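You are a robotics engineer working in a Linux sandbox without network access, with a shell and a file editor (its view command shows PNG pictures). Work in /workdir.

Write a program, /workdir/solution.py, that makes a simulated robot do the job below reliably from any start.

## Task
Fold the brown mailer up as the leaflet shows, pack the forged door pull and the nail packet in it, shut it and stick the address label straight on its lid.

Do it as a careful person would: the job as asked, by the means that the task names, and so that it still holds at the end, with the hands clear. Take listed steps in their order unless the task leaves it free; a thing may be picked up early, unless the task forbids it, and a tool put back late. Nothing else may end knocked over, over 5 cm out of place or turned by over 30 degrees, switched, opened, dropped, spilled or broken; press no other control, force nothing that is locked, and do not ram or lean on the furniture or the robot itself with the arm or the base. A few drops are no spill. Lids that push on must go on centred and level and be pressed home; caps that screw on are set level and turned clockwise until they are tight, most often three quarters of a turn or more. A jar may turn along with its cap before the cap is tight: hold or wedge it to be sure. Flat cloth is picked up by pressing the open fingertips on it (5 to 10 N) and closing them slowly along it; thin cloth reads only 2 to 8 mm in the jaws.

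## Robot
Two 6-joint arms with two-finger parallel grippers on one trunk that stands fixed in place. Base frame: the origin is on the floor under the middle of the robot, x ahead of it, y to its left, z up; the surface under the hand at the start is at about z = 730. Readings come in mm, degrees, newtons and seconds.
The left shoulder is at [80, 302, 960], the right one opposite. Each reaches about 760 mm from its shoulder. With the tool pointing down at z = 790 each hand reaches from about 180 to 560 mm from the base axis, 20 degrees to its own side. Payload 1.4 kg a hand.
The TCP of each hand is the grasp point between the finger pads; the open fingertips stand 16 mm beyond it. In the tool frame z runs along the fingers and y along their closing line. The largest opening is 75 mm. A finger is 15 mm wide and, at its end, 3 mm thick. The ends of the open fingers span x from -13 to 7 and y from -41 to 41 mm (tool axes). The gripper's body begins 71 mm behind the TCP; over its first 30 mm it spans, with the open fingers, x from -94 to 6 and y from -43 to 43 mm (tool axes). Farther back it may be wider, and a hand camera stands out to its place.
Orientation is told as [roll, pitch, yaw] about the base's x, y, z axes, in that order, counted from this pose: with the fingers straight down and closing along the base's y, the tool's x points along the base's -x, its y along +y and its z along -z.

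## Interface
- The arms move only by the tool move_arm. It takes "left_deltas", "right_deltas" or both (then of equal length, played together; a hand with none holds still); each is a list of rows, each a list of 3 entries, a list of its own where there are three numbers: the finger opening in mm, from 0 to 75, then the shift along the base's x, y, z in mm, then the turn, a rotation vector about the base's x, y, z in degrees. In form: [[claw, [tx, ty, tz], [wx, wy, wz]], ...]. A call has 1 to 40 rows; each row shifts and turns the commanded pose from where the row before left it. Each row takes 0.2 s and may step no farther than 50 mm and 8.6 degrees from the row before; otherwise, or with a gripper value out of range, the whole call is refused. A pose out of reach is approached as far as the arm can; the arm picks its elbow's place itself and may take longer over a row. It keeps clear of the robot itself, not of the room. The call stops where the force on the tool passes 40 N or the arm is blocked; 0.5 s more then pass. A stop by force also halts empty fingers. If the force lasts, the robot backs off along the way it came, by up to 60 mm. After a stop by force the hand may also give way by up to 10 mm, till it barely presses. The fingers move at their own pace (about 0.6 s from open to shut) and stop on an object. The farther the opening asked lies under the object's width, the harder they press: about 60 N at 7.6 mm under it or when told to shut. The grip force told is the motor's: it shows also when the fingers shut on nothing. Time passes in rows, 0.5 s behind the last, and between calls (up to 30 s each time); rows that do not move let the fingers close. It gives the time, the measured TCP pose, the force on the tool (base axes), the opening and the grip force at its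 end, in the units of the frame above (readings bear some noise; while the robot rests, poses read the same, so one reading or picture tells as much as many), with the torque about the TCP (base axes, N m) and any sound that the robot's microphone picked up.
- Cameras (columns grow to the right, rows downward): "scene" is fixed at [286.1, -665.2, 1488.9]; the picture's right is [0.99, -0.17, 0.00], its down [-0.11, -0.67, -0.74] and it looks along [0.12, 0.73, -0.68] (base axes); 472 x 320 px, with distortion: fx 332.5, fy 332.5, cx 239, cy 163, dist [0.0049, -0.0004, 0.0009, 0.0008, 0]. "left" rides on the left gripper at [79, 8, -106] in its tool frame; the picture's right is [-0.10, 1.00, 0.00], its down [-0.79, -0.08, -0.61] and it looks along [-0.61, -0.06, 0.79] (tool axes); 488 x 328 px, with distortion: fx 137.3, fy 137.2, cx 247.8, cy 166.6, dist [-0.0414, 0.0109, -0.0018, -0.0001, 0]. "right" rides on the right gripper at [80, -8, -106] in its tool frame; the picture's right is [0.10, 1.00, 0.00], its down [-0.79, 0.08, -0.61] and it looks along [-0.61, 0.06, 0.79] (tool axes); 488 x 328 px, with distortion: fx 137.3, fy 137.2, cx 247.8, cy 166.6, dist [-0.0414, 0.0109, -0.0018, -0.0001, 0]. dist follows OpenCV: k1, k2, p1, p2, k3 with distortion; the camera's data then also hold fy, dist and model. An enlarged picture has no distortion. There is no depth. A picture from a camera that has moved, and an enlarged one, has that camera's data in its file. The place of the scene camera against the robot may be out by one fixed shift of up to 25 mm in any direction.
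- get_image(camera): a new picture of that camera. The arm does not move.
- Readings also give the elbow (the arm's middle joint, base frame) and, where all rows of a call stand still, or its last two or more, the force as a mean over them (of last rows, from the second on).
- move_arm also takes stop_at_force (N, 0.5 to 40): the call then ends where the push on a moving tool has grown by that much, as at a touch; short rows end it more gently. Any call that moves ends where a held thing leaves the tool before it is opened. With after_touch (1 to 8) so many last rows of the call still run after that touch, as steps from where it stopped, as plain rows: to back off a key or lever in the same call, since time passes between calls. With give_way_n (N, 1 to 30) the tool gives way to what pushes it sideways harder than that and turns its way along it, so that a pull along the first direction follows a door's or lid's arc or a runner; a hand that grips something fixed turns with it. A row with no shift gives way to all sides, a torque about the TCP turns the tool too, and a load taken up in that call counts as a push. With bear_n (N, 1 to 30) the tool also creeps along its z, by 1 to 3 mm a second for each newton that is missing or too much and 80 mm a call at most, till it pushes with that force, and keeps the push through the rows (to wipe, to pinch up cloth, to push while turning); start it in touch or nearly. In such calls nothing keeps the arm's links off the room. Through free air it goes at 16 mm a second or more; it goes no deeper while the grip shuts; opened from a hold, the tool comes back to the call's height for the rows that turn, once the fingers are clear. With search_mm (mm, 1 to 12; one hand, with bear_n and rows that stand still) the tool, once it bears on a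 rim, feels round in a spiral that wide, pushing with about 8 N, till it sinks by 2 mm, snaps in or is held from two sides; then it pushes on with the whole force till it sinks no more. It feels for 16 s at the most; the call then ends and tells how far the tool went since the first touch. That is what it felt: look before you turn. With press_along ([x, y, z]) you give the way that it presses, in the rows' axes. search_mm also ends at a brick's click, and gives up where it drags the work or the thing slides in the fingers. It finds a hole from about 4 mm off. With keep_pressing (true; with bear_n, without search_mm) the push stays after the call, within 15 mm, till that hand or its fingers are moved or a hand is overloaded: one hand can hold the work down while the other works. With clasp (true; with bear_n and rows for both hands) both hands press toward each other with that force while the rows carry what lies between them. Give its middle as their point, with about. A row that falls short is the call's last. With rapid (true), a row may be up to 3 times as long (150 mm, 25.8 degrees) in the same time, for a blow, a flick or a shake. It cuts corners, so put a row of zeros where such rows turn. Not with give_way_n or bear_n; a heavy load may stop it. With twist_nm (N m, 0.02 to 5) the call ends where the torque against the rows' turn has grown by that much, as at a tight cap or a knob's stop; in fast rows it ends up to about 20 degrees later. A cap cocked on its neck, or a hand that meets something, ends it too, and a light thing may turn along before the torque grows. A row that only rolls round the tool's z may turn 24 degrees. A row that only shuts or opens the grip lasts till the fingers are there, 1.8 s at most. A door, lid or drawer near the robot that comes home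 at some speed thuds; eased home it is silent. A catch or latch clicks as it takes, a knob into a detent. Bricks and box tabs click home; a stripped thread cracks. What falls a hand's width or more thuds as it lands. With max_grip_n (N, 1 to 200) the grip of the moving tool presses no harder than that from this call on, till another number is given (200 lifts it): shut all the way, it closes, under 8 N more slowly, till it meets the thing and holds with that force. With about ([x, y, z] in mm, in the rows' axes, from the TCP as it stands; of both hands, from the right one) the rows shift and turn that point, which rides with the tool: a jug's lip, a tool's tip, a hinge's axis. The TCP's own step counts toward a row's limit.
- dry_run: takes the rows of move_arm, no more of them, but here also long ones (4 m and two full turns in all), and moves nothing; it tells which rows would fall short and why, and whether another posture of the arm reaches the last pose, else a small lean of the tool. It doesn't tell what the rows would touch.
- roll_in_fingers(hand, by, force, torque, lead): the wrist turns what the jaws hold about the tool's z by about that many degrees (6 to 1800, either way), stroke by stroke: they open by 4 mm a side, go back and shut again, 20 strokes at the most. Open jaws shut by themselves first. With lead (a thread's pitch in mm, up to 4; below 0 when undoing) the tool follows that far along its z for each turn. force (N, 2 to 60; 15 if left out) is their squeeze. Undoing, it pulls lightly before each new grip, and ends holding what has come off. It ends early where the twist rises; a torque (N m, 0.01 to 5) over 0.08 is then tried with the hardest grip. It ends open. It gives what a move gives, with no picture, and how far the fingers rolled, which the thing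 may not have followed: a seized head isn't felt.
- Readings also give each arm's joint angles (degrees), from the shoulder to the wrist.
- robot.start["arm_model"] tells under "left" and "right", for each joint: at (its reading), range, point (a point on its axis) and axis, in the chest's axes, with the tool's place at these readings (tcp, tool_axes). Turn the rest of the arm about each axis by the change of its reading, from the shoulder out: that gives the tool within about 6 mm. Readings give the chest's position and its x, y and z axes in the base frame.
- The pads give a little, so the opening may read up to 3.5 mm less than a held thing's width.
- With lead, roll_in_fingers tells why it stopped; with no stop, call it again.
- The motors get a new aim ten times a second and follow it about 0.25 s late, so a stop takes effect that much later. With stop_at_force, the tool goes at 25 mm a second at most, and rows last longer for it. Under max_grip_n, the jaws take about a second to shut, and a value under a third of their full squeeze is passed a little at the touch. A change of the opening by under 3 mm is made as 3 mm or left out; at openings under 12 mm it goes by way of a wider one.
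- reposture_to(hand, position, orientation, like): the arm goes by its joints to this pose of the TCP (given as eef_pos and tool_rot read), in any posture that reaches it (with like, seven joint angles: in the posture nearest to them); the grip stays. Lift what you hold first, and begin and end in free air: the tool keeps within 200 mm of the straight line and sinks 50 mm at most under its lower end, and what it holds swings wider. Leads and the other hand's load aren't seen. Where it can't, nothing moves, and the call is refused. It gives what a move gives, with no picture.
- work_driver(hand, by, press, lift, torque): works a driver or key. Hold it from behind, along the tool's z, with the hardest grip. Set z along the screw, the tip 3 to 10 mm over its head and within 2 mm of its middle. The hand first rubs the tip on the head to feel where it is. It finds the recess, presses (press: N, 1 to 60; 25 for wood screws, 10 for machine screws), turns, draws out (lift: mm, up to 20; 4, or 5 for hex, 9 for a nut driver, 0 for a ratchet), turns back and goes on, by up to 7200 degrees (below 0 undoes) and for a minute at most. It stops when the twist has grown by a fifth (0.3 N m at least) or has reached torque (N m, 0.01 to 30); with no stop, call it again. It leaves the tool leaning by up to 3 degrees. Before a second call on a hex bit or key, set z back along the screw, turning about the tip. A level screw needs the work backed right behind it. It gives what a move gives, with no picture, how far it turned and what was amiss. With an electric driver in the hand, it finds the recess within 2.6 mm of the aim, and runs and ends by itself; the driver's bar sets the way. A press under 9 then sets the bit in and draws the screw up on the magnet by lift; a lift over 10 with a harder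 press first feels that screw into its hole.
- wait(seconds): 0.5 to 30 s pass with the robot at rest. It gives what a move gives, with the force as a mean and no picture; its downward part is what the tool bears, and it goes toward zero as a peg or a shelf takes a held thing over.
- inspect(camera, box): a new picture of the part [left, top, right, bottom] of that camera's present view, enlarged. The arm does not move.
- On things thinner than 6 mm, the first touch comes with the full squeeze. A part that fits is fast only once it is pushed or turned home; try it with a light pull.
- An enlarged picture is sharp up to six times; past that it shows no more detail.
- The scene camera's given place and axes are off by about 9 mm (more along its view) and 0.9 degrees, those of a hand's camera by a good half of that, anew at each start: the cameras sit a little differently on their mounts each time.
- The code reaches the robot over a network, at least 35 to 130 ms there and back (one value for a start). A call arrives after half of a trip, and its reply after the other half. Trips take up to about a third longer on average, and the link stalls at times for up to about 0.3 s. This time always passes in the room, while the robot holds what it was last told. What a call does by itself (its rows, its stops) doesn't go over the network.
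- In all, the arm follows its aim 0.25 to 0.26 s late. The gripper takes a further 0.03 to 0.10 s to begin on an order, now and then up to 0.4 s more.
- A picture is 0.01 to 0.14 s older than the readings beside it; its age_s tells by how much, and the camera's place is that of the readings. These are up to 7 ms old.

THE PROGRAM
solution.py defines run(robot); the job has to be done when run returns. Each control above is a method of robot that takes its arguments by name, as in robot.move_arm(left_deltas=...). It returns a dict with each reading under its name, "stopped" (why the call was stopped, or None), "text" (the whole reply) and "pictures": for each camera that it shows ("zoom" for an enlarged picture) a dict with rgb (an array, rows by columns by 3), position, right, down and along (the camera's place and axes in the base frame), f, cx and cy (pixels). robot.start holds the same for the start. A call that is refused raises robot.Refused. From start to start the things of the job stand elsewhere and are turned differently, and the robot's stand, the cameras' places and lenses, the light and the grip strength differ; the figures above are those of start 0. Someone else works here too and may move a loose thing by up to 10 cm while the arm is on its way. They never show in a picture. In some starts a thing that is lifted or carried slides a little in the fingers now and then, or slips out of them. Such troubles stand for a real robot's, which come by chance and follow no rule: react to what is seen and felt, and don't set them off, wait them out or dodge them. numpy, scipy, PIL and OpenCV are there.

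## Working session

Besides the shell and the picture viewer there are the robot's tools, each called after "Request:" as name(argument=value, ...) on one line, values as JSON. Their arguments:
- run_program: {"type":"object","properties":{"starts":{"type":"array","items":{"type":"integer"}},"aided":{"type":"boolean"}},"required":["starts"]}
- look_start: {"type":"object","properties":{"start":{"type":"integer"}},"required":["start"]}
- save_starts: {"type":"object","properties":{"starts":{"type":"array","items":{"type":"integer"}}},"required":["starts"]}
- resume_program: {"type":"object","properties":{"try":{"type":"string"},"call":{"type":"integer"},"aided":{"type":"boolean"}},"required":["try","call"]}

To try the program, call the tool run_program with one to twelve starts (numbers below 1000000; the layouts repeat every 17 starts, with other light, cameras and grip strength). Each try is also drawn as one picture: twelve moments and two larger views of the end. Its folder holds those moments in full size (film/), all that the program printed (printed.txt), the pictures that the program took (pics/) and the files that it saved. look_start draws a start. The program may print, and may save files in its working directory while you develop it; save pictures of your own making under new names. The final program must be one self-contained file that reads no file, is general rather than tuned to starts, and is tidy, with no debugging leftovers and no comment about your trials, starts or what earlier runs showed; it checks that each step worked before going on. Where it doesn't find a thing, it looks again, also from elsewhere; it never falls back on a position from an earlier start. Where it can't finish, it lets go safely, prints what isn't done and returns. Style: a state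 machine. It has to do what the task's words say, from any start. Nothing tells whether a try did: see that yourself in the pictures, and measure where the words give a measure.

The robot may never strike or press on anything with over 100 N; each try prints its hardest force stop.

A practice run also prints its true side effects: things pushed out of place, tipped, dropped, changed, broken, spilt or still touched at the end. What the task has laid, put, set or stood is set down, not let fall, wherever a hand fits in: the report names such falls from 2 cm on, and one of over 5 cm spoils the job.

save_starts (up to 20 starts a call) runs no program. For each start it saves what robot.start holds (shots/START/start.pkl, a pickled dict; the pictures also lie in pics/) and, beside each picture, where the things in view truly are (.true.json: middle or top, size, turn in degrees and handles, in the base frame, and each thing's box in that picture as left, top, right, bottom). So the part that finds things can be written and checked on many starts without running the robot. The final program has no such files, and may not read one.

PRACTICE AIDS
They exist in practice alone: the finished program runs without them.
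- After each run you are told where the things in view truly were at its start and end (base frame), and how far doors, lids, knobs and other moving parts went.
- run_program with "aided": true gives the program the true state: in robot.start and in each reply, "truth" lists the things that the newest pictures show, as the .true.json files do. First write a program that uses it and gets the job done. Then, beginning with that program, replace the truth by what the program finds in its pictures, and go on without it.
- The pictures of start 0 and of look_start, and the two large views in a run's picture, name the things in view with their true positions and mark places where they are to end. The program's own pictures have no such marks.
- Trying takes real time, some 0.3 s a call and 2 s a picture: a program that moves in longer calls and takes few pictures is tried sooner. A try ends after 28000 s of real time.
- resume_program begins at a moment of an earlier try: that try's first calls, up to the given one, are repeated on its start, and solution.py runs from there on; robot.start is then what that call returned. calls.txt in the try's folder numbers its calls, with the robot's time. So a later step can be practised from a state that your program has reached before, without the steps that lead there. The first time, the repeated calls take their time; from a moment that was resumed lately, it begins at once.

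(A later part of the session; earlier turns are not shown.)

```bash
cd /workdir; cat dev/x_job.py | head -200
```

```text
CAL={'left':([-.38,-1.21,.26,1.38,-.67,-.44],[0,.05,.21,.22,0,0],[9.5,.1,-.29,-4.7]),'right':([.16,-1.27,.43,-.29,.56,-2.98],[0,.04,.12,.36,.02,0],[2.6,1.8,.06,-4.2])}
def arc(hinge, sense, r, a, lift=0.0):
    """Point (across, z) at radius r on a panel raised by a degrees, `lift` off its outer face."""
    return hinge + sense * (r * cos(a) + lift * sin(a)), 1.3 + r * sin(a) - lift * cos(a)
def fits(rig, paths):
    """least room to the limits, least gap between the arms, least x"""
    n = max(map(len, paths.values())); B = {}; room = []
    for h, path in paths.items():
        path = list(path) + [path[-1]] * (n - len(path))
        q, r, B[h] = rig.arms[h].solve(np.array([g.p - g.R @ g.tip for g in path]), np.array([g.R for g in path])); room.append(r.min())
    gap = (norm(B['left'][:, :, None] - B['right'][:, None]) - RADII[:, None] - RADII).min() if len(B) == 2 else 99
    return min(room), gap, min((b[..., 0] - RADII).min() for b in B.values())
class Job:
    FIRST = 'lay'
    def __init__(s, robot):
        s.rig = Rig(robot)
        s.cal()
        s.F, s.K, s.m = 'left', 'right', 1
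    def cal(s):
        for h, (off, sag, b) in CAL.items():
            a = s.rig.arms[h]; a.offset, a.sag, a.shift, a.yaw = vec(*off), vec(*sag), vec(b[0], b[1], b[3]) + np.cross(np.radians(b[2]) * UP, [-15, -78, 0]), b[2]
    def step(s, state): s.cal(); return getattr(s, state)()
    def box(s, mirror=1, tag='look', hand=None, cam='scene'):
        say(s, tag, hand, Place((0, 0), 0, mirror), cam); m = s.rig.robot.truth['brown mailer']; return Place(m['centre'], m['yaw'], mirror)
    def angle(s, name): return s.rig.robot.truth[name]['now']
    def drag(s, to, points):
        rig = s.rig; B = s.box(); dyaw = wrap(to.yaw - B.yaw)
        def at(h, t, z, push=np.zeros(3)):
            p = Place(B.xy + t * (to.xy - B.xy), B.yaw + t * dyaw).world([*points[h], z]); home = Place(p, azimuth(rig.arms[h].shoulder - p))
            return home.goal((0, 0, z), lean=(4, 0))._replace(push=push)
        print(fits(rig, {h: [at(h, t, 0) for t in (0, .5, 1)] for h in HANDS}))
        rig.move({h: [at(h, 0, 70), at(h, 0, 12)] for h in HANDS})
        n = int(max(norm(at(h, 1, 0).p - at(h, 0, 0).p) for h in HANDS) / 35) + 2
        rig.move({h: [at(h, 0, 2, -18 * UP)] for h in HANDS}, speed=4)
        say(s, 'pressed', HANDS)
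        rig.move({h: [at(h, k / n, 2, -18 * UP + 10 * unit(at(h, k / n, 0).p - at(h, (k - 1) / n, 0).p)) for k in range(1, n + 2)] for h in HANDS}, speed=10)
        say(s, 'end', HANDS)
        rig.move({h: [at(h, 1 + 1 / n, 8), at(h, 1 + 1 / n, 70)] for h in HANDS})
    def lay(s):
        s.drag(Place((385, 50), -180), {'left': (-110, -80), 'right': (110, 80)})
        return 'front_lift'
    def front_lift(s):
        rig, F, K = s.rig, s.F, s.K; P = s.box(s.m)
        hold = lambda z, push=(0, 0, 0): P.goal((0, 5, z), lean=(0, -25), push=push)
        lift = lambda y, z, push=(0, 0, 0): P.goal((0, y, z), lean=(0, 10), claw=36, finger=(0, 1), push=push)
        rig.move({F: [hold(70), hold(9)], K: [lift(264, 70), lift(262, 9)]})
        rig.go(F, hold(3), hold(2, (0, 0, -20)), speed=5)
        d = rig.press({K: lift(260, 3)}, 6)[K] - 3; s.z0 = z0 = rig.tip(K)[2] - TABLE + .7; print('z0', z0, d, rig.force(K))
        rig.go(K, lift(253, -d, (0, -12, 0)), speed=4); say(s, 'push', HANDS, P)
        def chain(u):
            a = np.cumsum([u, .73 * u, .2 * u]); L = vec(51, 104.5, 43.8)
            return lift(54 + L @ cos(a), 1.3 + L @ sin(a), (0, -11 * cos(a[2]), -11 * sin(a[2])))
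        for U in ((3, 6, 9), (12, 16, 20), (24, 28), (32, 35)):
            rig.go(K, *[chain(u) for u in U], speed=8); say(s, f'u{U[-1]}', HANDS, P)
        rig.go(K, lift(190, 200), lift(240, 200), speed=20); say(s, 'rel', HANDS, P)
        return 'front_under'
    def front_under(s):
        rig, F, K = s.rig, s.F, s.K; P = s.box(s.m)
        tilt = lambda z, push=(0, 0, 0): P.goal((0, 170, z), lean=(0, 10), push=push)
        under = lambda y, z, lean=50: P.goal((24, y, z), lean=(0, -lean))
        rig.move({F: [P.goal((0, 0, 40), lean=(0, -25)), under(-130, 90), under(-130, 30)], K: [tilt(130), tilt(100), tilt(90)]})
        rig.go(K, tilt(3), tilt(3, (0, 0, -8)), speed=12); say(s, 'tilt', HANDS, P)
        rig.go(F, under(-115, 7), under(-78, 7), speed=10); say(s, 'under', HANDS, P)
        hold = lambda z, push=(0, 0, 0): P.goal((24, 15, z), lean=(0, 40), push=push)
        rig.go(K, tilt(50), hold(60), speed=20); say(s, 'free', HANDS, P)
        rig.go(K, hold(3), hold(2, (0, 0, -25)), speed=8); say(s, 'hold', HANDS, P)
        return 'front_fold'
    def front_fold(s):
        rig, F, K = s.rig, s.F, s.K; X = 24; P = s.box(s.m, 'rel')
        if s.angle('front wall') < 10: raise Trouble('not up')
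        lift = lambda y, z, lean=45: P.goal((X, y, z), lean=(0, -lean))
        rig.follow({F: [lift(*arc(-54, -1, 36, a, 4)) for a in (45, 60, 75)]}, again=0); say(s, '75', HANDS, P)
        s.crease(F, P, -1, X)
        rig.go(F, lift(*arc(-54, -1, 42, 140, 4), 25), lift(*arc(-54, -1, 42, 115, 4), 35), lift(-70, 50), lift(-80, 85), speed=10); say(s, 'rel')
        rig.go(K, P.goal((X, 20, 20), lean=(0, 40)), P.goal((X, 120, 170), lean=(0, 40)))
        return 'back_wall'
    def crease(s, hand, P, e, X):
        rig = s.rig
        at = lambda a, lean, r=43: P.goal((X, *arc(54 * e, e, r, a, 3)), lean=(0, e * lean))
        rig.follow({hand: [at(90, 45, 40), at(105, 42, 41), at(120, 35), at(132, 28), at(140, 24)]}, limit=22); say(s, '140', HANDS, P)
        P = s.box(s.m); rig.follow({hand: [at(140, 24)]}, limit=22)
        bias = rig.goal[hand].p - at(140, 24).p
        for a in (148, 156, 162, 164, 164):
            g = at(a, 22); rig.go(hand, g._replace(p=g.p + bias), speed=4); rig.wait(1.5)
            bias = bias + .7 * (g.p - rig.tip(hand)); bias *= min(1, 25 / norm(bias))
            if a in (156, 162): say(s, f'{a}', hand, P)
        rig.wait(8); say(s, 'held', hand, P)
    def again(s):
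        rig, F, K = s.rig, s.F, s.K; P = s.box(s.m, 'free'); X = 24
        hold = lambda z, push=(0, 0, 0): P.goal((X, 25, z), lean=(0, 40), push=push)
        rig.go(K, hold(60), hold(9), speed=20); rig.go(K, hold(3), hold(2, (0, 0, -20)), speed=8)
        lift = lambda y, z, lean=45: P.goal((X, y, z), lean=(0, -lean))
        rig.go(F, lift(-90, 70), lift(-80, 42))
        s.crease(F, P, -1, X)
        rig.go(F, lift(*arc(-54, -1, 42, 140, 4), 25), lift(*arc(-54, -1, 42, 115, 4), 35), lift(-70, 50), lift(-80, 85), speed=10); say(s, 'rel')
        rig.go(K, P.goal((X, 20, 20), lean=(0, 40)), P.goal((X, 120, 170), lean=(0, 40)))
        s.twice = True
        return 'back_wall'
    def take_front(s, hand, P, x, lean, cam):
        g = lambda z, claw: P.goal((x + (z - 12) * np.tan(np.radians(lean)), -55.5 - z * 0.1, z), lean=(lean, -6), cam=cam, claw=claw)
        s.rig.go(hand, g(80, 44), g(60, 44)); s.rig.go(hand, g(12, 44), speed=12); print('grip', s.rig.grip(hand, 0))
    def back_wall(s):
        if not hasattr(s, 'twice'): return 'again'
        rig, F, K = s.rig, s.F, s.K; P = s.box(s.m, 'free')
        hold = lambda z, push=(0, 0, 0): P.goal((0, 5, z), lean=(0, -20), push=push)
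        jaw = lambda y, z, lean: P.goal((0, y, z), lean=(0, lean), claw=50, finger=(0, 1))
        rig.move({F: [hold(90), hold(9)], K: [jaw(268, 150, 35), jaw(266, 30, 35)]})
        rig.go(F, hold(3), hold(2, (0, 0, -28)), speed=5)
        rig.go(K, jaw(262, 7, 38), jaw(238, 6, 45), speed=10); say(s, 'under', HANDS, P)
        rig.goal[K] = rig.goal[K]._replace(tip=vec(1, 0, 16)); print(rig.grip(K, 0)); say(s, 'grip', HANDS, P)
        t = P.local(rig.tip(K)); ell = np.hypot(t[1] - 208, t[2] - 16); print('ell', ell)
        def chain(a, pull):
            e = max(45, a + 5)
            return P.goal((0, 54 + 153 * cos(a) + ell * cos(e), 1.3 + 153 * sin(a) + ell * sin(e)), lean=(0, 90 - e), push=(0, pull * cos(a), pull * sin(a)))
        for A in ((12, 20, 30), (40, 50, 60), (70, 80, 90)):
            rig.go(K, *[chain(a, 12) for a in A], speed=12); say(s, f'a{A[-1]}', HANDS, P)
        rig.wait(3)
        rig.go(K, chain(70, 0)); rig.grip(K, 50)
        rig.go(K, P.goal((0, 125, 215), lean=(0, 20), claw=50), P.goal((0, 230, 200), lean=(0, 35))); say(s, 'rel', HANDS, P)
        return 'back_fold'
    def back_fold(s):
        rig, F, K = s.rig, s.F, s.K; P = s.box(s.m, 'free')
        low = lambda y, z, lean, push=0: P.goal((0, y, z), lean=(0, lean), push=(0, 0, -push))
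        rig.go(K, low(215, 80, 50), low(160, 25, 55), low(100, 14, 55), speed=20); say(s, '100', HANDS, P)
        pusher = lambda r, a, lean=55: P.goal((0, *arc(54, 1, r, a, 4)), lean=(0, lean))
        rig.follow({K: [pusher(36, a) for a in (40, 55, 70, 85)]}, again=0)
        rig.follow({K: [pusher(40, a, l) for a, l in ((100, 50), (112, 48), (124, 45), (134, 42))]}, again=1, limit=22); rig.wait(4); say(s, '134', HANDS, P)
        rig.go(K, pusher(40, 110, 48), pusher(40, 85, 50), pusher(40, 58, 52), speed=12)
        rig.go(F, low(2, 15, -22), low(-22, 75, -28), low(-75, 75, -30), speed=20); P = s.box(s.m, 'left')
        rig.go(F, low(-75, 30, -32), low(-60, 9, -32), speed=20); rig.go(F, low(-58, 0, -32), low(-58, -1, -32, 20), speed=5); say(s, 'stop', HANDS, P)
        s.crease(K, P, 1, 0)
        rig.go(K, pusher(42, 145, 25), pusher(40, 125, 40), pusher(38, 105, 50), low(80, 35, 50), speed=10); say(s, 'rel', K, P)
        rig.move({K: [low(130, 30, 55), low(230, 40, 50), low(280, 200, 30)], F: [low(-64, 10, -32), low(-90, 50, -30), low(-100, 120, -20)]}, speed=20); say(s, 'done', F, P)
        return 'turn_box'
    def wall_grip(s, P, x, lean, cam, z=14, claw=0, up=0):
        return P.goal((x + (z - 14) * np.tan(np.radians(lean)), -54.5, z + up), lean=(lean, -2), cam=cam, claw=claw)
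    def carry(s, hand, to, x, lean, cam):
        rig = s.rig; B = s.box(); dyaw = wrap(to.yaw - B.yaw)
        rig.go(hand, s.wall_grip(B, x, lean, cam, 90, 44), s.wall_grip(B, x, lean, cam, 62, 44)); rig.go(hand, s.wall_grip(B, x, lean, cam, 14, 44), speed=12); print('grip', rig.grip(hand, 0))
        rig.go(hand, *[s.wall_grip(Place(B.xy + t * (to.xy - B.xy), B.yaw + t * dyaw), x, lean, cam, up=3 * (t < 1)) for t in (0, .25, .5, .75, .99, 1)], speed=15, spin=5)
        rig.grip(hand, 40); rig.go(hand, s.wall_grip(to, x, lean, cam, 90, 40)); say(s, 'carried')
    def park(s, hand):
        return Place((300, 300 * SIDE[hand]), 180).goal((0, 0, 220), claw=s.rig.claw[hand])
    def turn_box(s):
        s.carry('left', Place((385, 40), -125), 0, 10, 0)
        s.rig.go('left', s.park('left')); s.rig.go('right', s.park('right'), Place((230, -80), 180).goal((0, 0, 240)))
        s.carry('right', Place((385, 40), -90), 0, 10, 0)
        s.W, s.H, s.m = 'left', 'right', -1
        return 'ears'
    def clamp(s, P, tip=0, z=14, claw=0, up=0, lean=-25, push=0):
        """H on the front wall, which leans out by `tip`"""
        return P.goal((-40 + (z - 14) * np.tan(np.radians(lean)), -54 - z * np.tan(np.radians(tip)), z + up), lean=(lean, -tip), cam=180, claw=claw, push=(0, 0, -push))
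    def ears(s):
        rig, W, H = s.rig, s.W, s.H; P = s.box(s.m); t = 90 - s.angle('front wall')
        rig.go(H, s.clamp(P, t, 100, 44), s.clamp(P, t, 62, 44)); rig.go(H, s.clamp(P, t, 14, 44), speed=12); print('grip', rig.grip(H, 0))
        rig.go(H, s.clamp(P, -1), s.clamp(P, -1, push=12), speed=5, spin=3); say(s, 'clamped', H, P)
        rig.go(W, P.goal((200, -90, 200), lean=(25, -10), cam=-120))
        for e, wall in ((-1, 'front'), (1, 'back')):
            P = s.box(s.m); th = s.angle(wall + ' wall'); a0 = s.angle(f"{'left' if s.m < 0 else 'right'} {wall} ear") - 22
            pose = dict(lean=(40, -22), cam=-120) if e < 0 else dict(lean=(32, -20), cam=-150)
            def push(a, off=4, r=38, up=0):
                h = 14 if e < 0 else np.interp(a, (10, 90, 145), (20, 15, 8))
                return P.goal(folded(wall + ' ear+', (85 + r, e * (54 + h), -off), {wall: th, wall + ' ear+': a}) + up * UP, **pose)
            if e < 0: rig.go(W, push(a0, up=90), push(a0))
            else: rig.go(W, P.goal((175, 60, 90), **pose), push(a0 + 15, r=75, up=8), push(a0, r=55), push(a0))
            rig.follow({W: [push(a) for a in np.arange(a0 + 25, 50, 22)]}, again=0, every=3); say(s, '45', HANDS, P)
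            rig.follow({W: [push(a) for a in (65, 85)]}, again=0); say(s, '85', HANDS, P)
            rig.follow({W: [push(a) for a in (100, 115, 130, 145)]}, every=2); say(s, '145', HANDS, P)
            rig.wait(9)
            rig.go(W, push(120), push(100), push(75), push(55), P.goal((140, e * 25, 25), **pose), speed=12); say(s, 'rel', HANDS, P)
            rig.go(W, P.goal((165, e * 25, 110), **pose))
        s.P = P
        return 'side'
    def side(s):
        rig, W, H, P = s.rig, s.W, s.H, s.P
        fin = lambda x, z, lean, claw=0, toward=-12: P.goal((x, -15, z), lean=(lean, toward), cam=-90, claw=claw, finger=(-1, 0))
        rig.go(W, fin(220, 120, 45), fin(220, 50, 45))
        rig.go(H, s.clamp(P, 4, lean=-33, up=22), speed=10); say(s, 'tilt', HANDS, P)
        rig.go(W, fin(205, 12, 50), fin(172, 10, 55), speed=10); say(s, 'under', HANDS, P)
        rig.go(H, s.clamp(P, -1), s.clamp(P, -1, push=15), speed=6, spin=3); say(s, 'hold', HANDS, P)
        return 'side_fold'
    def side_fold(s):
        rig, W, H = s.rig, s.W, s.H; P = s.box(s.m)
        fin = lambda x, z, lean, claw=0, toward=-24, y=-14: P.goal((x, y, z), lean=(lean, toward), cam=-90, claw=claw, finger=(-1, 0))
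        rig.follow({W: [fin(*arc(88.2, 1, 84, a, 4), 50, y=-15) for a in (20, 35, 50, 65, 78, 90)]}, again=0); say(s, '90', HANDS, P)
        over = lambda b, r=30: (86 - r * sin(b) + 4 * cos(b), 54 + r * cos(b) + 2 * sin(b))
        rig.go(W, fin(*over(0), 45, 54), speed=4)
        rig.follow({W: [fin(*over(b), lean, 54) for b, lean in ((20, 42), (40, 38), (60, 34), (80, 30))]}, again=0); say(s, 'b80', HANDS, P)
        rig.follow({W: [fin(*over(b), lean, 54) for b, lean in ((95, 24), (110, 18))]}, again=0); say(s, 'b110', HANDS, P)
        rig.go(W, fin(56, 34, 8, 54), speed=4); say(s, 'plunge', HANDS, P)
        rig.go(W, fin(60, 18, 0, 50), speed=4); say(s, 'plunge', HANDS, P)
        return 'seat'
    def seat(s):
        rig, W, H = s.rig, s.W, s.H; P = s.box(s.m)
        at = lambda z, claw, push=0, x=85: P.goal((x, -10, z), lean=(0, -22), cam=-90, claw=claw, push=(0, 0, -push))
        rig.go(W, at(11, 32), speed=3); say(s, 'near', W, P)
        rig.go(W, at(10, 22), at(13, 0), speed=2); say(s, 'shut', W, P)
        rig.go(W, at(15, 0), speed=2); rig.wait(8); say(s, 'shut', W, P)
```

```bash
cd /workdir; cat dev/x_job.py | tail -n +201
```

```text
        rig.go(W, at(14, 0), speed=1, max_grip_n=8); rig.wait(1); say(s, 'light', W, P); print(rig.state[W + '_grip_force'])
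        for z, f in ((11, 10), (8, 15), (6, 18)):
            rig.go(W, at(z, 0, f), speed=1); say(s, 'light', W, P)
        rig.go(W, at(7, 0), speed=1, max_grip_n=3); rig.wait(1); say(s, '3N', W, P); print(rig.state[W + '_grip_force'])
        rig.grip(W, 40); rig.go(W, at(70, 40), speed=10, max_grip_n=200); say(s, 'up', W, P)
        top = lambda z, push=0: P.goal((80, -3, z), lean=(22, 0), cam=0, claw=40, push=(0, 0, -push))
        rig.go(W, top(75)); rig.go(W, top(61), speed=5)
        for z, f in ((56, 6), (55, 14), (55, 22)):
            rig.go(W, top(z, f), speed=2); say(s, 'press', W, P)
        rig.go(W, top(80), speed=10)
        return 'second'
    def second(s):
        rig, W, H = s.rig, s.W, s.H; P = s.box(s.m)
        rig.go(H, s.clamp(P, -1), speed=5); rig.grip(H, 40); rig.go(H, s.clamp(P, 0, 100, 40)); say(s, 'free')
        rig.go(H, P.goal((-200, -90, 200), lean=(-25, -10), cam=-90))
        if s.m == 1: return 'pack'
        s.W, s.H, s.m = 'right', 'left', 1
        return 'ears'
    def thing(s, name, cam='scene'):
        s.rig.robot.get_image(camera=cam); t = s.rig.robot.truth[name]; return Place(t['centre'], t['yaw']), t
    def pack(s):
        rig, L = s.rig, 'left'; rig.go('right', Place((330, -200), 180).goal((0, 0, 200)))
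        for name, y, z, claw, side in (('forged door pull', 25, 13, 40, -9), ('nail packet', -16, 4, 58, 0)):
            I, t = s.thing(name); B = s.box(); best = None
            for flip in (0, 180):
                for cam in (0, 180):
                    for lean in (-30, -20, -10, 0, 10, 20, 30):
                        kw = dict(lean=(lean, side), cam=cam); J = Place(I.xy, I.yaw + flip)
                        r = min(fits(rig, {L: [J.goal((0, 0, z), **kw), J.goal((0, 0, 90), **kw), B.goal((0, y, z), **kw), B.goal((0, y, 90), **kw)]})[0], 15) - abs(lean) * .1
                        if best is None or r > best[0]: best = r, J, kw
            r, J, kw = best; print(name, r, J.yaw, kw)
            rig.go(L, rig.goal[L]._replace(p=vec(*rig.goal[L].p[:2], TABLE + 150)), J.goal((0, 0, 110), claw=75, **kw)); rig.robot.get_image(camera=L)
            rig.go(L, J.goal((0, 0, 50), claw=claw, **kw)); rig.robot.get_image(camera=L); f0 = rig.force(L)
            rig.go(L, J.goal((0, 0, z), claw=claw, **kw), speed=10); print('grip', rig.grip(L, 0))
            rig.go(L, J.goal((0, 0, z + 70), **kw), speed=15); rig.wait(1); print('force', f0, rig.force(L), rig.width(L)); rig.robot.get_image(camera=L)
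            rig.go(L, B.goal((-200, -15, z + 70), **kw), B.goal((-60, y - 15, z + 70), **kw), B.goal((0, y, z + 62), **kw), speed=20); say(s, 'over', L, B)
            rig.go(L, B.goal((0, y, z + 12), **kw), speed=10); rig.go(L, B.goal((0, y, z + 1), **kw), speed=3); say(s, 'down', L, B); print(rig.robot.truth[name])
            rig.grip(L, rig.width(L) + 14); rig.go(L, B.goal((0, y, 90), claw=rig.claw[L], **kw), B.goal((-60, -20, 110), claw=rig.claw[L], **kw), B.goal((-200, -40, 130), claw=rig.claw[L], **kw)); say(s, 'out'); print(rig.robot.truth[name])
        return 'wings'
    def lid_angle(s): return s.angle('back wall') + s.angle('lid') - 90
    def on_lid(s, P, g, phi, wing=0, tuck=0):
        """g is given for an upright lid"""
        if wing: g = swing(g, P, (77.3, 54, 0), (0, 0, -1), wing)
        if tuck: g = swing(g, P, (0, 54, 156.8), (1, 0, 0), tuck)
        return swing(g, P, (0, 54, 52.3), (1, 0, 0), phi)
    def take(s):
        rig, H = s.rig, s.H; P = s.box(s.m)
        rig.go(H, s.clamp(P, 0, 110, 34), s.clamp(P, 0, 62, 34)); rig.go(H, s.clamp(P, 0, 28, 34), speed=12); print('grip', rig.grip(H, 0))
        rig.go(H, s.clamp(P, 0, 28, push=10), speed=5)
    def wings(s):
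        s.W, s.H, s.m = 'left', 'right', -1
        return 'wing_roll'
    def wing_roll(s):
        rig, W = s.rig, s.W; s.take(); P = s.box(s.m); ph = s.lid_angle(); a0 = s.angle(('left' if s.m < 0 else 'right') + ' lid wing')
        g = lambda a, claw, out=0, phi=ph: s.on_lid(P, P.goal((99 + out, 54, 112), lean=(38, 0), cam=0, claw=claw), phi, a)
        rig.go(W, g(a0, 44, 90), g(a0, 44, 45)); rig.go(W, g(a0, 44), speed=12); print('grip', rig.grip(W, 0)); say(s, 'grip', HANDS, P)
        rig.go(W, *[g(a, 0, phi=-4) for a in (20, 40, 60)], speed=10); say(s, '60', HANDS, P)
        rig.go(W, *[g(a, 0, phi=-4) for a in (80, 100, 118)], speed=10); say(s, '118', HANDS, P); rig.wait(5)
        rig.go(W, *[g(a, 0, phi=-4) for a in (100, 80, 68)], speed=10); rig.grip(W, 24); rig.go(W, g(68, 24, 36, -4), speed=15); say(s, 'rel', HANDS, P)
        return 'wing_pinch'
    def wing_pinch(s):
        rig, W = s.rig, s.W; P = s.box(s.m); ph = s.lid_angle()
        g = lambda x, claw, back=9: s.on_lid(P, P.goal((x, 54 + back - claw / 2, 114), lean=(40, 0), cam=0, claw=claw), ph)
        rig.go(W, g(135, 36)); rig.go(W, g(100, 36), g(72, 36), speed=8); say(s, '72', HANDS, P)
        rig.go(W, g(66, 28, 2), g(56, 28, 2), speed=5); say(s, '56', HANDS, P)
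        rig.go(W, g(46, 26, 2), speed=5); say(s, '46', HANDS, P)
        rig.go(W, g(44, 12, 2), speed=2); say(s, 'pinch', HANDS, P); rig.wait(4)
        rig.go(W, g(44, 28, 4), g(70, 34, 7), g(135, 40), speed=8); say(s, 'rel', HANDS, P)
        if s.m == 1: return 'tuck_roll'
        rig.go(W, g(190, 40), P.goal((200, -90, 200), lean=(25, -10), cam=-90))
        s.let_go(); rig.go(s.H, P.goal((-200, -90, 200), lean=(-25, -10), cam=-90))
        s.W, s.H, s.m = 'right', 'left', 1
        return 'wing_roll'
    def let_go(s):
        rig, H = s.rig, s.H; P = s.box(s.m)
        rig.go(H, s.clamp(P, 0, 28), speed=5); rig.grip(H, 30); rig.go(H, s.clamp(P, 0, 100, 30))
    def tuck_roll(s):
        rig, W = s.rig, s.W; P = s.box(s.m); ph = s.lid_angle(); t0 = s.angle('tuck flap')
        g = lambda t, phi, claw, out=0: s.on_lid(P, P.goal((30 + out * sin(40), 54, 156.8 + 18 + out * cos(40)), lean=(40, 0), cam=0, claw=claw), phi, 0, t)
        rig.go(W, s.on_lid(P, P.goal((130, 54, 175), lean=(40, 0), cam=0, claw=44), ph), s.on_lid(P, P.goal((90, 54, 175), lean=(40, 0), cam=0, claw=44), ph)); rig.go(W, g(t0, ph, 44), speed=12); print('grip', rig.grip(W, 0)); say(s, 'grip', HANDS, P)
        rig.go(W, *[g(t, p, 0) for t, p in ((30, -8), (60, -12))], speed=10); say(s, '60', HANDS, P)
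        rig.go(W, *[g(t, p, 0) for t, p in ((80, -14), (95, -15))], speed=10); say(s, '95', HANDS, P); rig.wait(6)
        rig.go(W, *[g(t, p, 0) for t, p in ((75, -12), (55, -10))], speed=10); rig.grip(W, 24); rig.go(W, g(55, -10, 24, 60), speed=15); say(s, 'rel', HANDS, P)
        s.let_go(); rig.go(s.H, P.goal((-200, -30, 150), lean=(-25, -10), cam=-90)); say(s, 'free')
        return 'shut'
    def shut(s):
        rig, H = s.rig, s.H; s.take(); Q = Place((372, 45), -90, s.m)
        rig.go(H, s.clamp(s.box(s.m), 0, 28, up=2), s.clamp(Q, 0, 28, up=2), s.clamp(Q, 0, 28), speed=10); rig.grip(H, 30); rig.go(H, s.clamp(Q, 0, 100, 30), Q.goal((-200, -30, 150), lean=(-25, -10), cam=-90))
        if type(rig.robot.r).__name__ == 'Mock': rig.robot.r.setbox(Q)
        return 'shut2'
    def shut2(s):
        rig, W, H = s.rig, s.W, s.H; P = s.box(s.m); ph = s.lid_angle(); t0 = s.angle('tuck flap'); X = 0
        def face(phi, t, off=0, r=24, lean=35, claw=38):
            A = {'back': 90, 'lid': phi, 'tuck': t}; near = folded('tuck', (X, 209.5 + r, -1.3 - off), A)
            far = folded('lid', [(X, y, -5) for y in range(150, 210)], A); far = far[np.argmin(abs(norm(far - near) - claw))]
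            tilt = max(10, np.degrees(np.arcsin((far - near)[2] / claw))) if phi > 56 else 10
            return P.goal(near, lean=(lean, -tilt), cam=0, claw=claw, finger=(0, -1))
        rig.go(W, face(ph, t0, 25, lean=25)); rig.go(W, face(ph, t0, 4, lean=25), speed=8)
        rig.follow({W: [face(p, t, 4) for p, t in ((5, 57), (18, 59), (30, 61), (40, 64))]}, again=0, speed=10); say(s, '40', W, P)
        rig.follow({W: [face(p, t, 3) for p, t in ((48, 68), (52, 74))]}, again=0); say(s, '54', W, P)
        P = s.box(s.m)
        stop = lambda y, z, push=0: P.goal((10, y, z), lean=(-35, 10), cam=180, push=(0, 0, -push))
        rig.go(H, P.goal((-160, 80, 110), lean=(-35, 0), cam=180), stop(85, 40), stop(70, 9)); rig.go(H, stop(66, 0), stop(66, -1, 20), speed=5); say(s, 'stop', HANDS, P)
        rig.follow({W: [face(p, t) for p, t in ((55, 84), (57, 94), (58, 102))]}, again=1, speed=5); P = s.box(s.m, 'butt', HANDS)
        rig.follow({W: [face(p, t) for p, t in ((59, 106), (60, 114))]}, again=2, speed=5, limit=30); P = s.box(s.m, 'in', HANDS)
        bias = rig.goal[W].p - face(60, 114).p
        for p, t in ((65, 114), (70, 112), (74, 110)):
            g = face(p, t); rig.go(W, g._replace(p=g.p + bias), speed=3); say(s, f'{p}', HANDS, P)
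        top = lambda phi, push=0, y=172, claw=50: P.goal(folded('lid', (X, y, -5), {'back': 90, 'lid': phi}), lean=(30, -18), cam=0, claw=claw, finger=(0, 1), push=(0, 0, -push))
        rig.go(W, top(76, 3), speed=3); say(s, 'rel', HANDS, P)
        for phi, f in ((82, 5), (90, 6), (90, 14)):
            rig.go(W, top(phi, f), speed=3); say(s, 'home', W, P)
        rig.go(H, stop(75, 10), stop(85, 60), P.goal((-160, 60, 130), lean=(-35, 0), cam=180), speed=20)
        rig.wait(8); rig.go(W, top(70), P.goal((0, -30, 110), lean=(25, -5), claw=50), P.goal((160, -40, 130), lean=(25, -5), claw=50)); say(s, 'free'); rig.wait(20); say(s, 'later')
        return 'label'
def swing(g, P, point, axis, a):
    R = turn(P.axes @ vec(*axis) * a * P.mirror); o = P.world(point); return g._replace(p=o + R @ (g.p - o), R=R @ g.R, push=R @ g.push)
def pinch(L, at, d, tilt, flip, claw, out=0):
    R = L.axes @ Rz(d) @ Rx(-90 - tilt) @ Rz(180 * flip)
    return Goal(L.world(at) - out * R[:, 2], R, claw, vec(1, 0, 16), np.zeros(3))
def peek(s, tag, c, half=90, hand='right'):
    rig = s.rig; p = rig.robot.scene; X = vec(*c) - p['position']; z = X @ p['along']; w = p['f'] * half / z; H, W = p['rgb'].shape[:2]; h = w * H / W
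    u = np.clip(p['cx'] + p['f'] * (X @ p['right']) / z, w, W - w); v = np.clip(p['cy'] + p['f'] * (X @ p['down']) / z, h, H - h); rig.robot.tag = tag
    rig.robot.inspect(camera='scene', box=[int(u - w), int(v - h), int(u + w), int(v + h)]); rig.robot.inspect(camera=hand, box=[146, 70, 346, 204])
    t = rig.robot.truth['address label']; print('#', rig.robot.n, tag, t['centre'], t['yaw'], t['tilt'], t['size'], t['foot_top_z'], 'tip', rig.tip(hand), 'F', rig.force(hand), rig.width(hand))
def label(s):
    rig, R = s.rig, 'right'; t = rig.robot.truth['address label']; L = Place(t['centre'], t['yaw']); s.d, s.tilt, s.x = d, tilt, x = 55, 28, 32
    B = s.box()
    for f in (0, 1): print(f, fits(rig, {R: [pinch(L, (x, -12, 75), d, tilt, f, 0), pinch(B, (x, -12, 56), d, tilt, f, 0)]}), pinch(L, (0, 0, 0), d, tilt, f, 0).R[:, 0] @ L.axes)
    s.f = f = int(pinch(L, (0, 0, 0), d, tilt, 1, 0).R[:, 0] @ L.axes[:, 1] < 0)
    g = lambda y, claw, z=75: pinch(L, (x, y, z), d, tilt, f, claw)
    rig.go(R, g(-70, 24, 110), g(-45, 24, 73)); peek(s, 'near', t['centre'])
    rig.go(R, g(-12, 24, 73), speed=8); peek(s, 'in', t['centre'])
    rig.grip(R, 0); peek(s, 'grip', t['centre'])
    rig.go(R, g(-22, 0, 78), speed=3); peek(s, 'pull', t['centre'])
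    rig.go(R, g(-55, 0, 90), speed=5); peek(s, 'off', t['centre'])
    return 'lay_label'
Job.label = label
def lay_label(s):
    rig, R, L = s.rig, 'right', 'left'; B = s.box(); gam = 25; off = np.zeros(2); dyaw = 0
    def g(h, claw=0, out=0, back=0):
        Q = Place(B.world((0, -2, 0))[:2] + off, B.yaw + dyaw); M = Q.axes @ Ry(-gam) @ Rx(-6) @ Rz(s.d) @ Rx(-90) @ Rz(180 * s.f)
        return Goal(Q.world((s.x + back, -11, 53 + h)) - out * M[:, 2], M, claw, vec(1, 0, 16), np.zeros(3))
    print(fits(rig, {R: [g(50), g(4)]}))
    rig.go(R, g(75, back=60), g(48)); peek(s, 'over', B.world((0, 0, 53)), 120)
    for _ in range(2):
        t = rig.robot.truth['address label']; dyaw += wrap(B.yaw - t['yaw']); off += B.world((2, -2, 0))[:2] - t['centre'][:2]; rig.go(R, g(46), speed=5); peek(s, 'aim', B.world((0, 0, 53)), 120)
    for h, back in ((30, 0), (18, 3), (6, 5)):
        rig.go(R, g(h, back=back), speed=3); peek(s, f'h{h}', B.world((0, 0, 53)), 120)
    dab = lambda x, z, push=0, claw=24: B.goal((x, -2, z), lean=(-30, 0), cam=180, claw=claw, push=(0, 0, -push))
    rig.go(L, dab(-60, 100), dab(-25, 70)); rig.go(L, dab(-25, 56), dab(-25, 55, 8), speed=4); peek(s, 'dab', B.world((0, 0, 53)), 120)
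    rig.go(L, dab(-25, 64), dab(0, 64), dab(0, 56), dab(0, 55, 8), speed=5); peek(s, 'dab', B.world((0, 0, 53)), 120)
    rig.go(R, g(10, 10, back=5), speed=2); peek(s, 'open', B.world((0, 0, 53)), 120)
    rig.go(R, g(10, 10, 15, back=5), speed=3); peek(s, 'out15', B.world((0, 0, 53)), 120)
    rig.go(R, g(10, 10, 45, back=5), speed=4); peek(s, 'out45', B.world((0, 0, 53)), 120)
    rig.go(R, g(40, 10, 110, back=5))
    for x in (14, 26, 38, -12, -38):
        rig.go(L, rig.goal[L]._replace(p=rig.goal[L].p + 14 * UP, push=np.zeros(3)), dab(x, 68), speed=8); rig.go(L, dab(x, 56), dab(x, 55, 8), speed=4)
    rig.go(L, dab(-38, 70), dab(-160, 130)); peek(s, 'done', B.world((0, 0, 53)), 120); say(s, 'end')
Job.lay_label = lay_label
```

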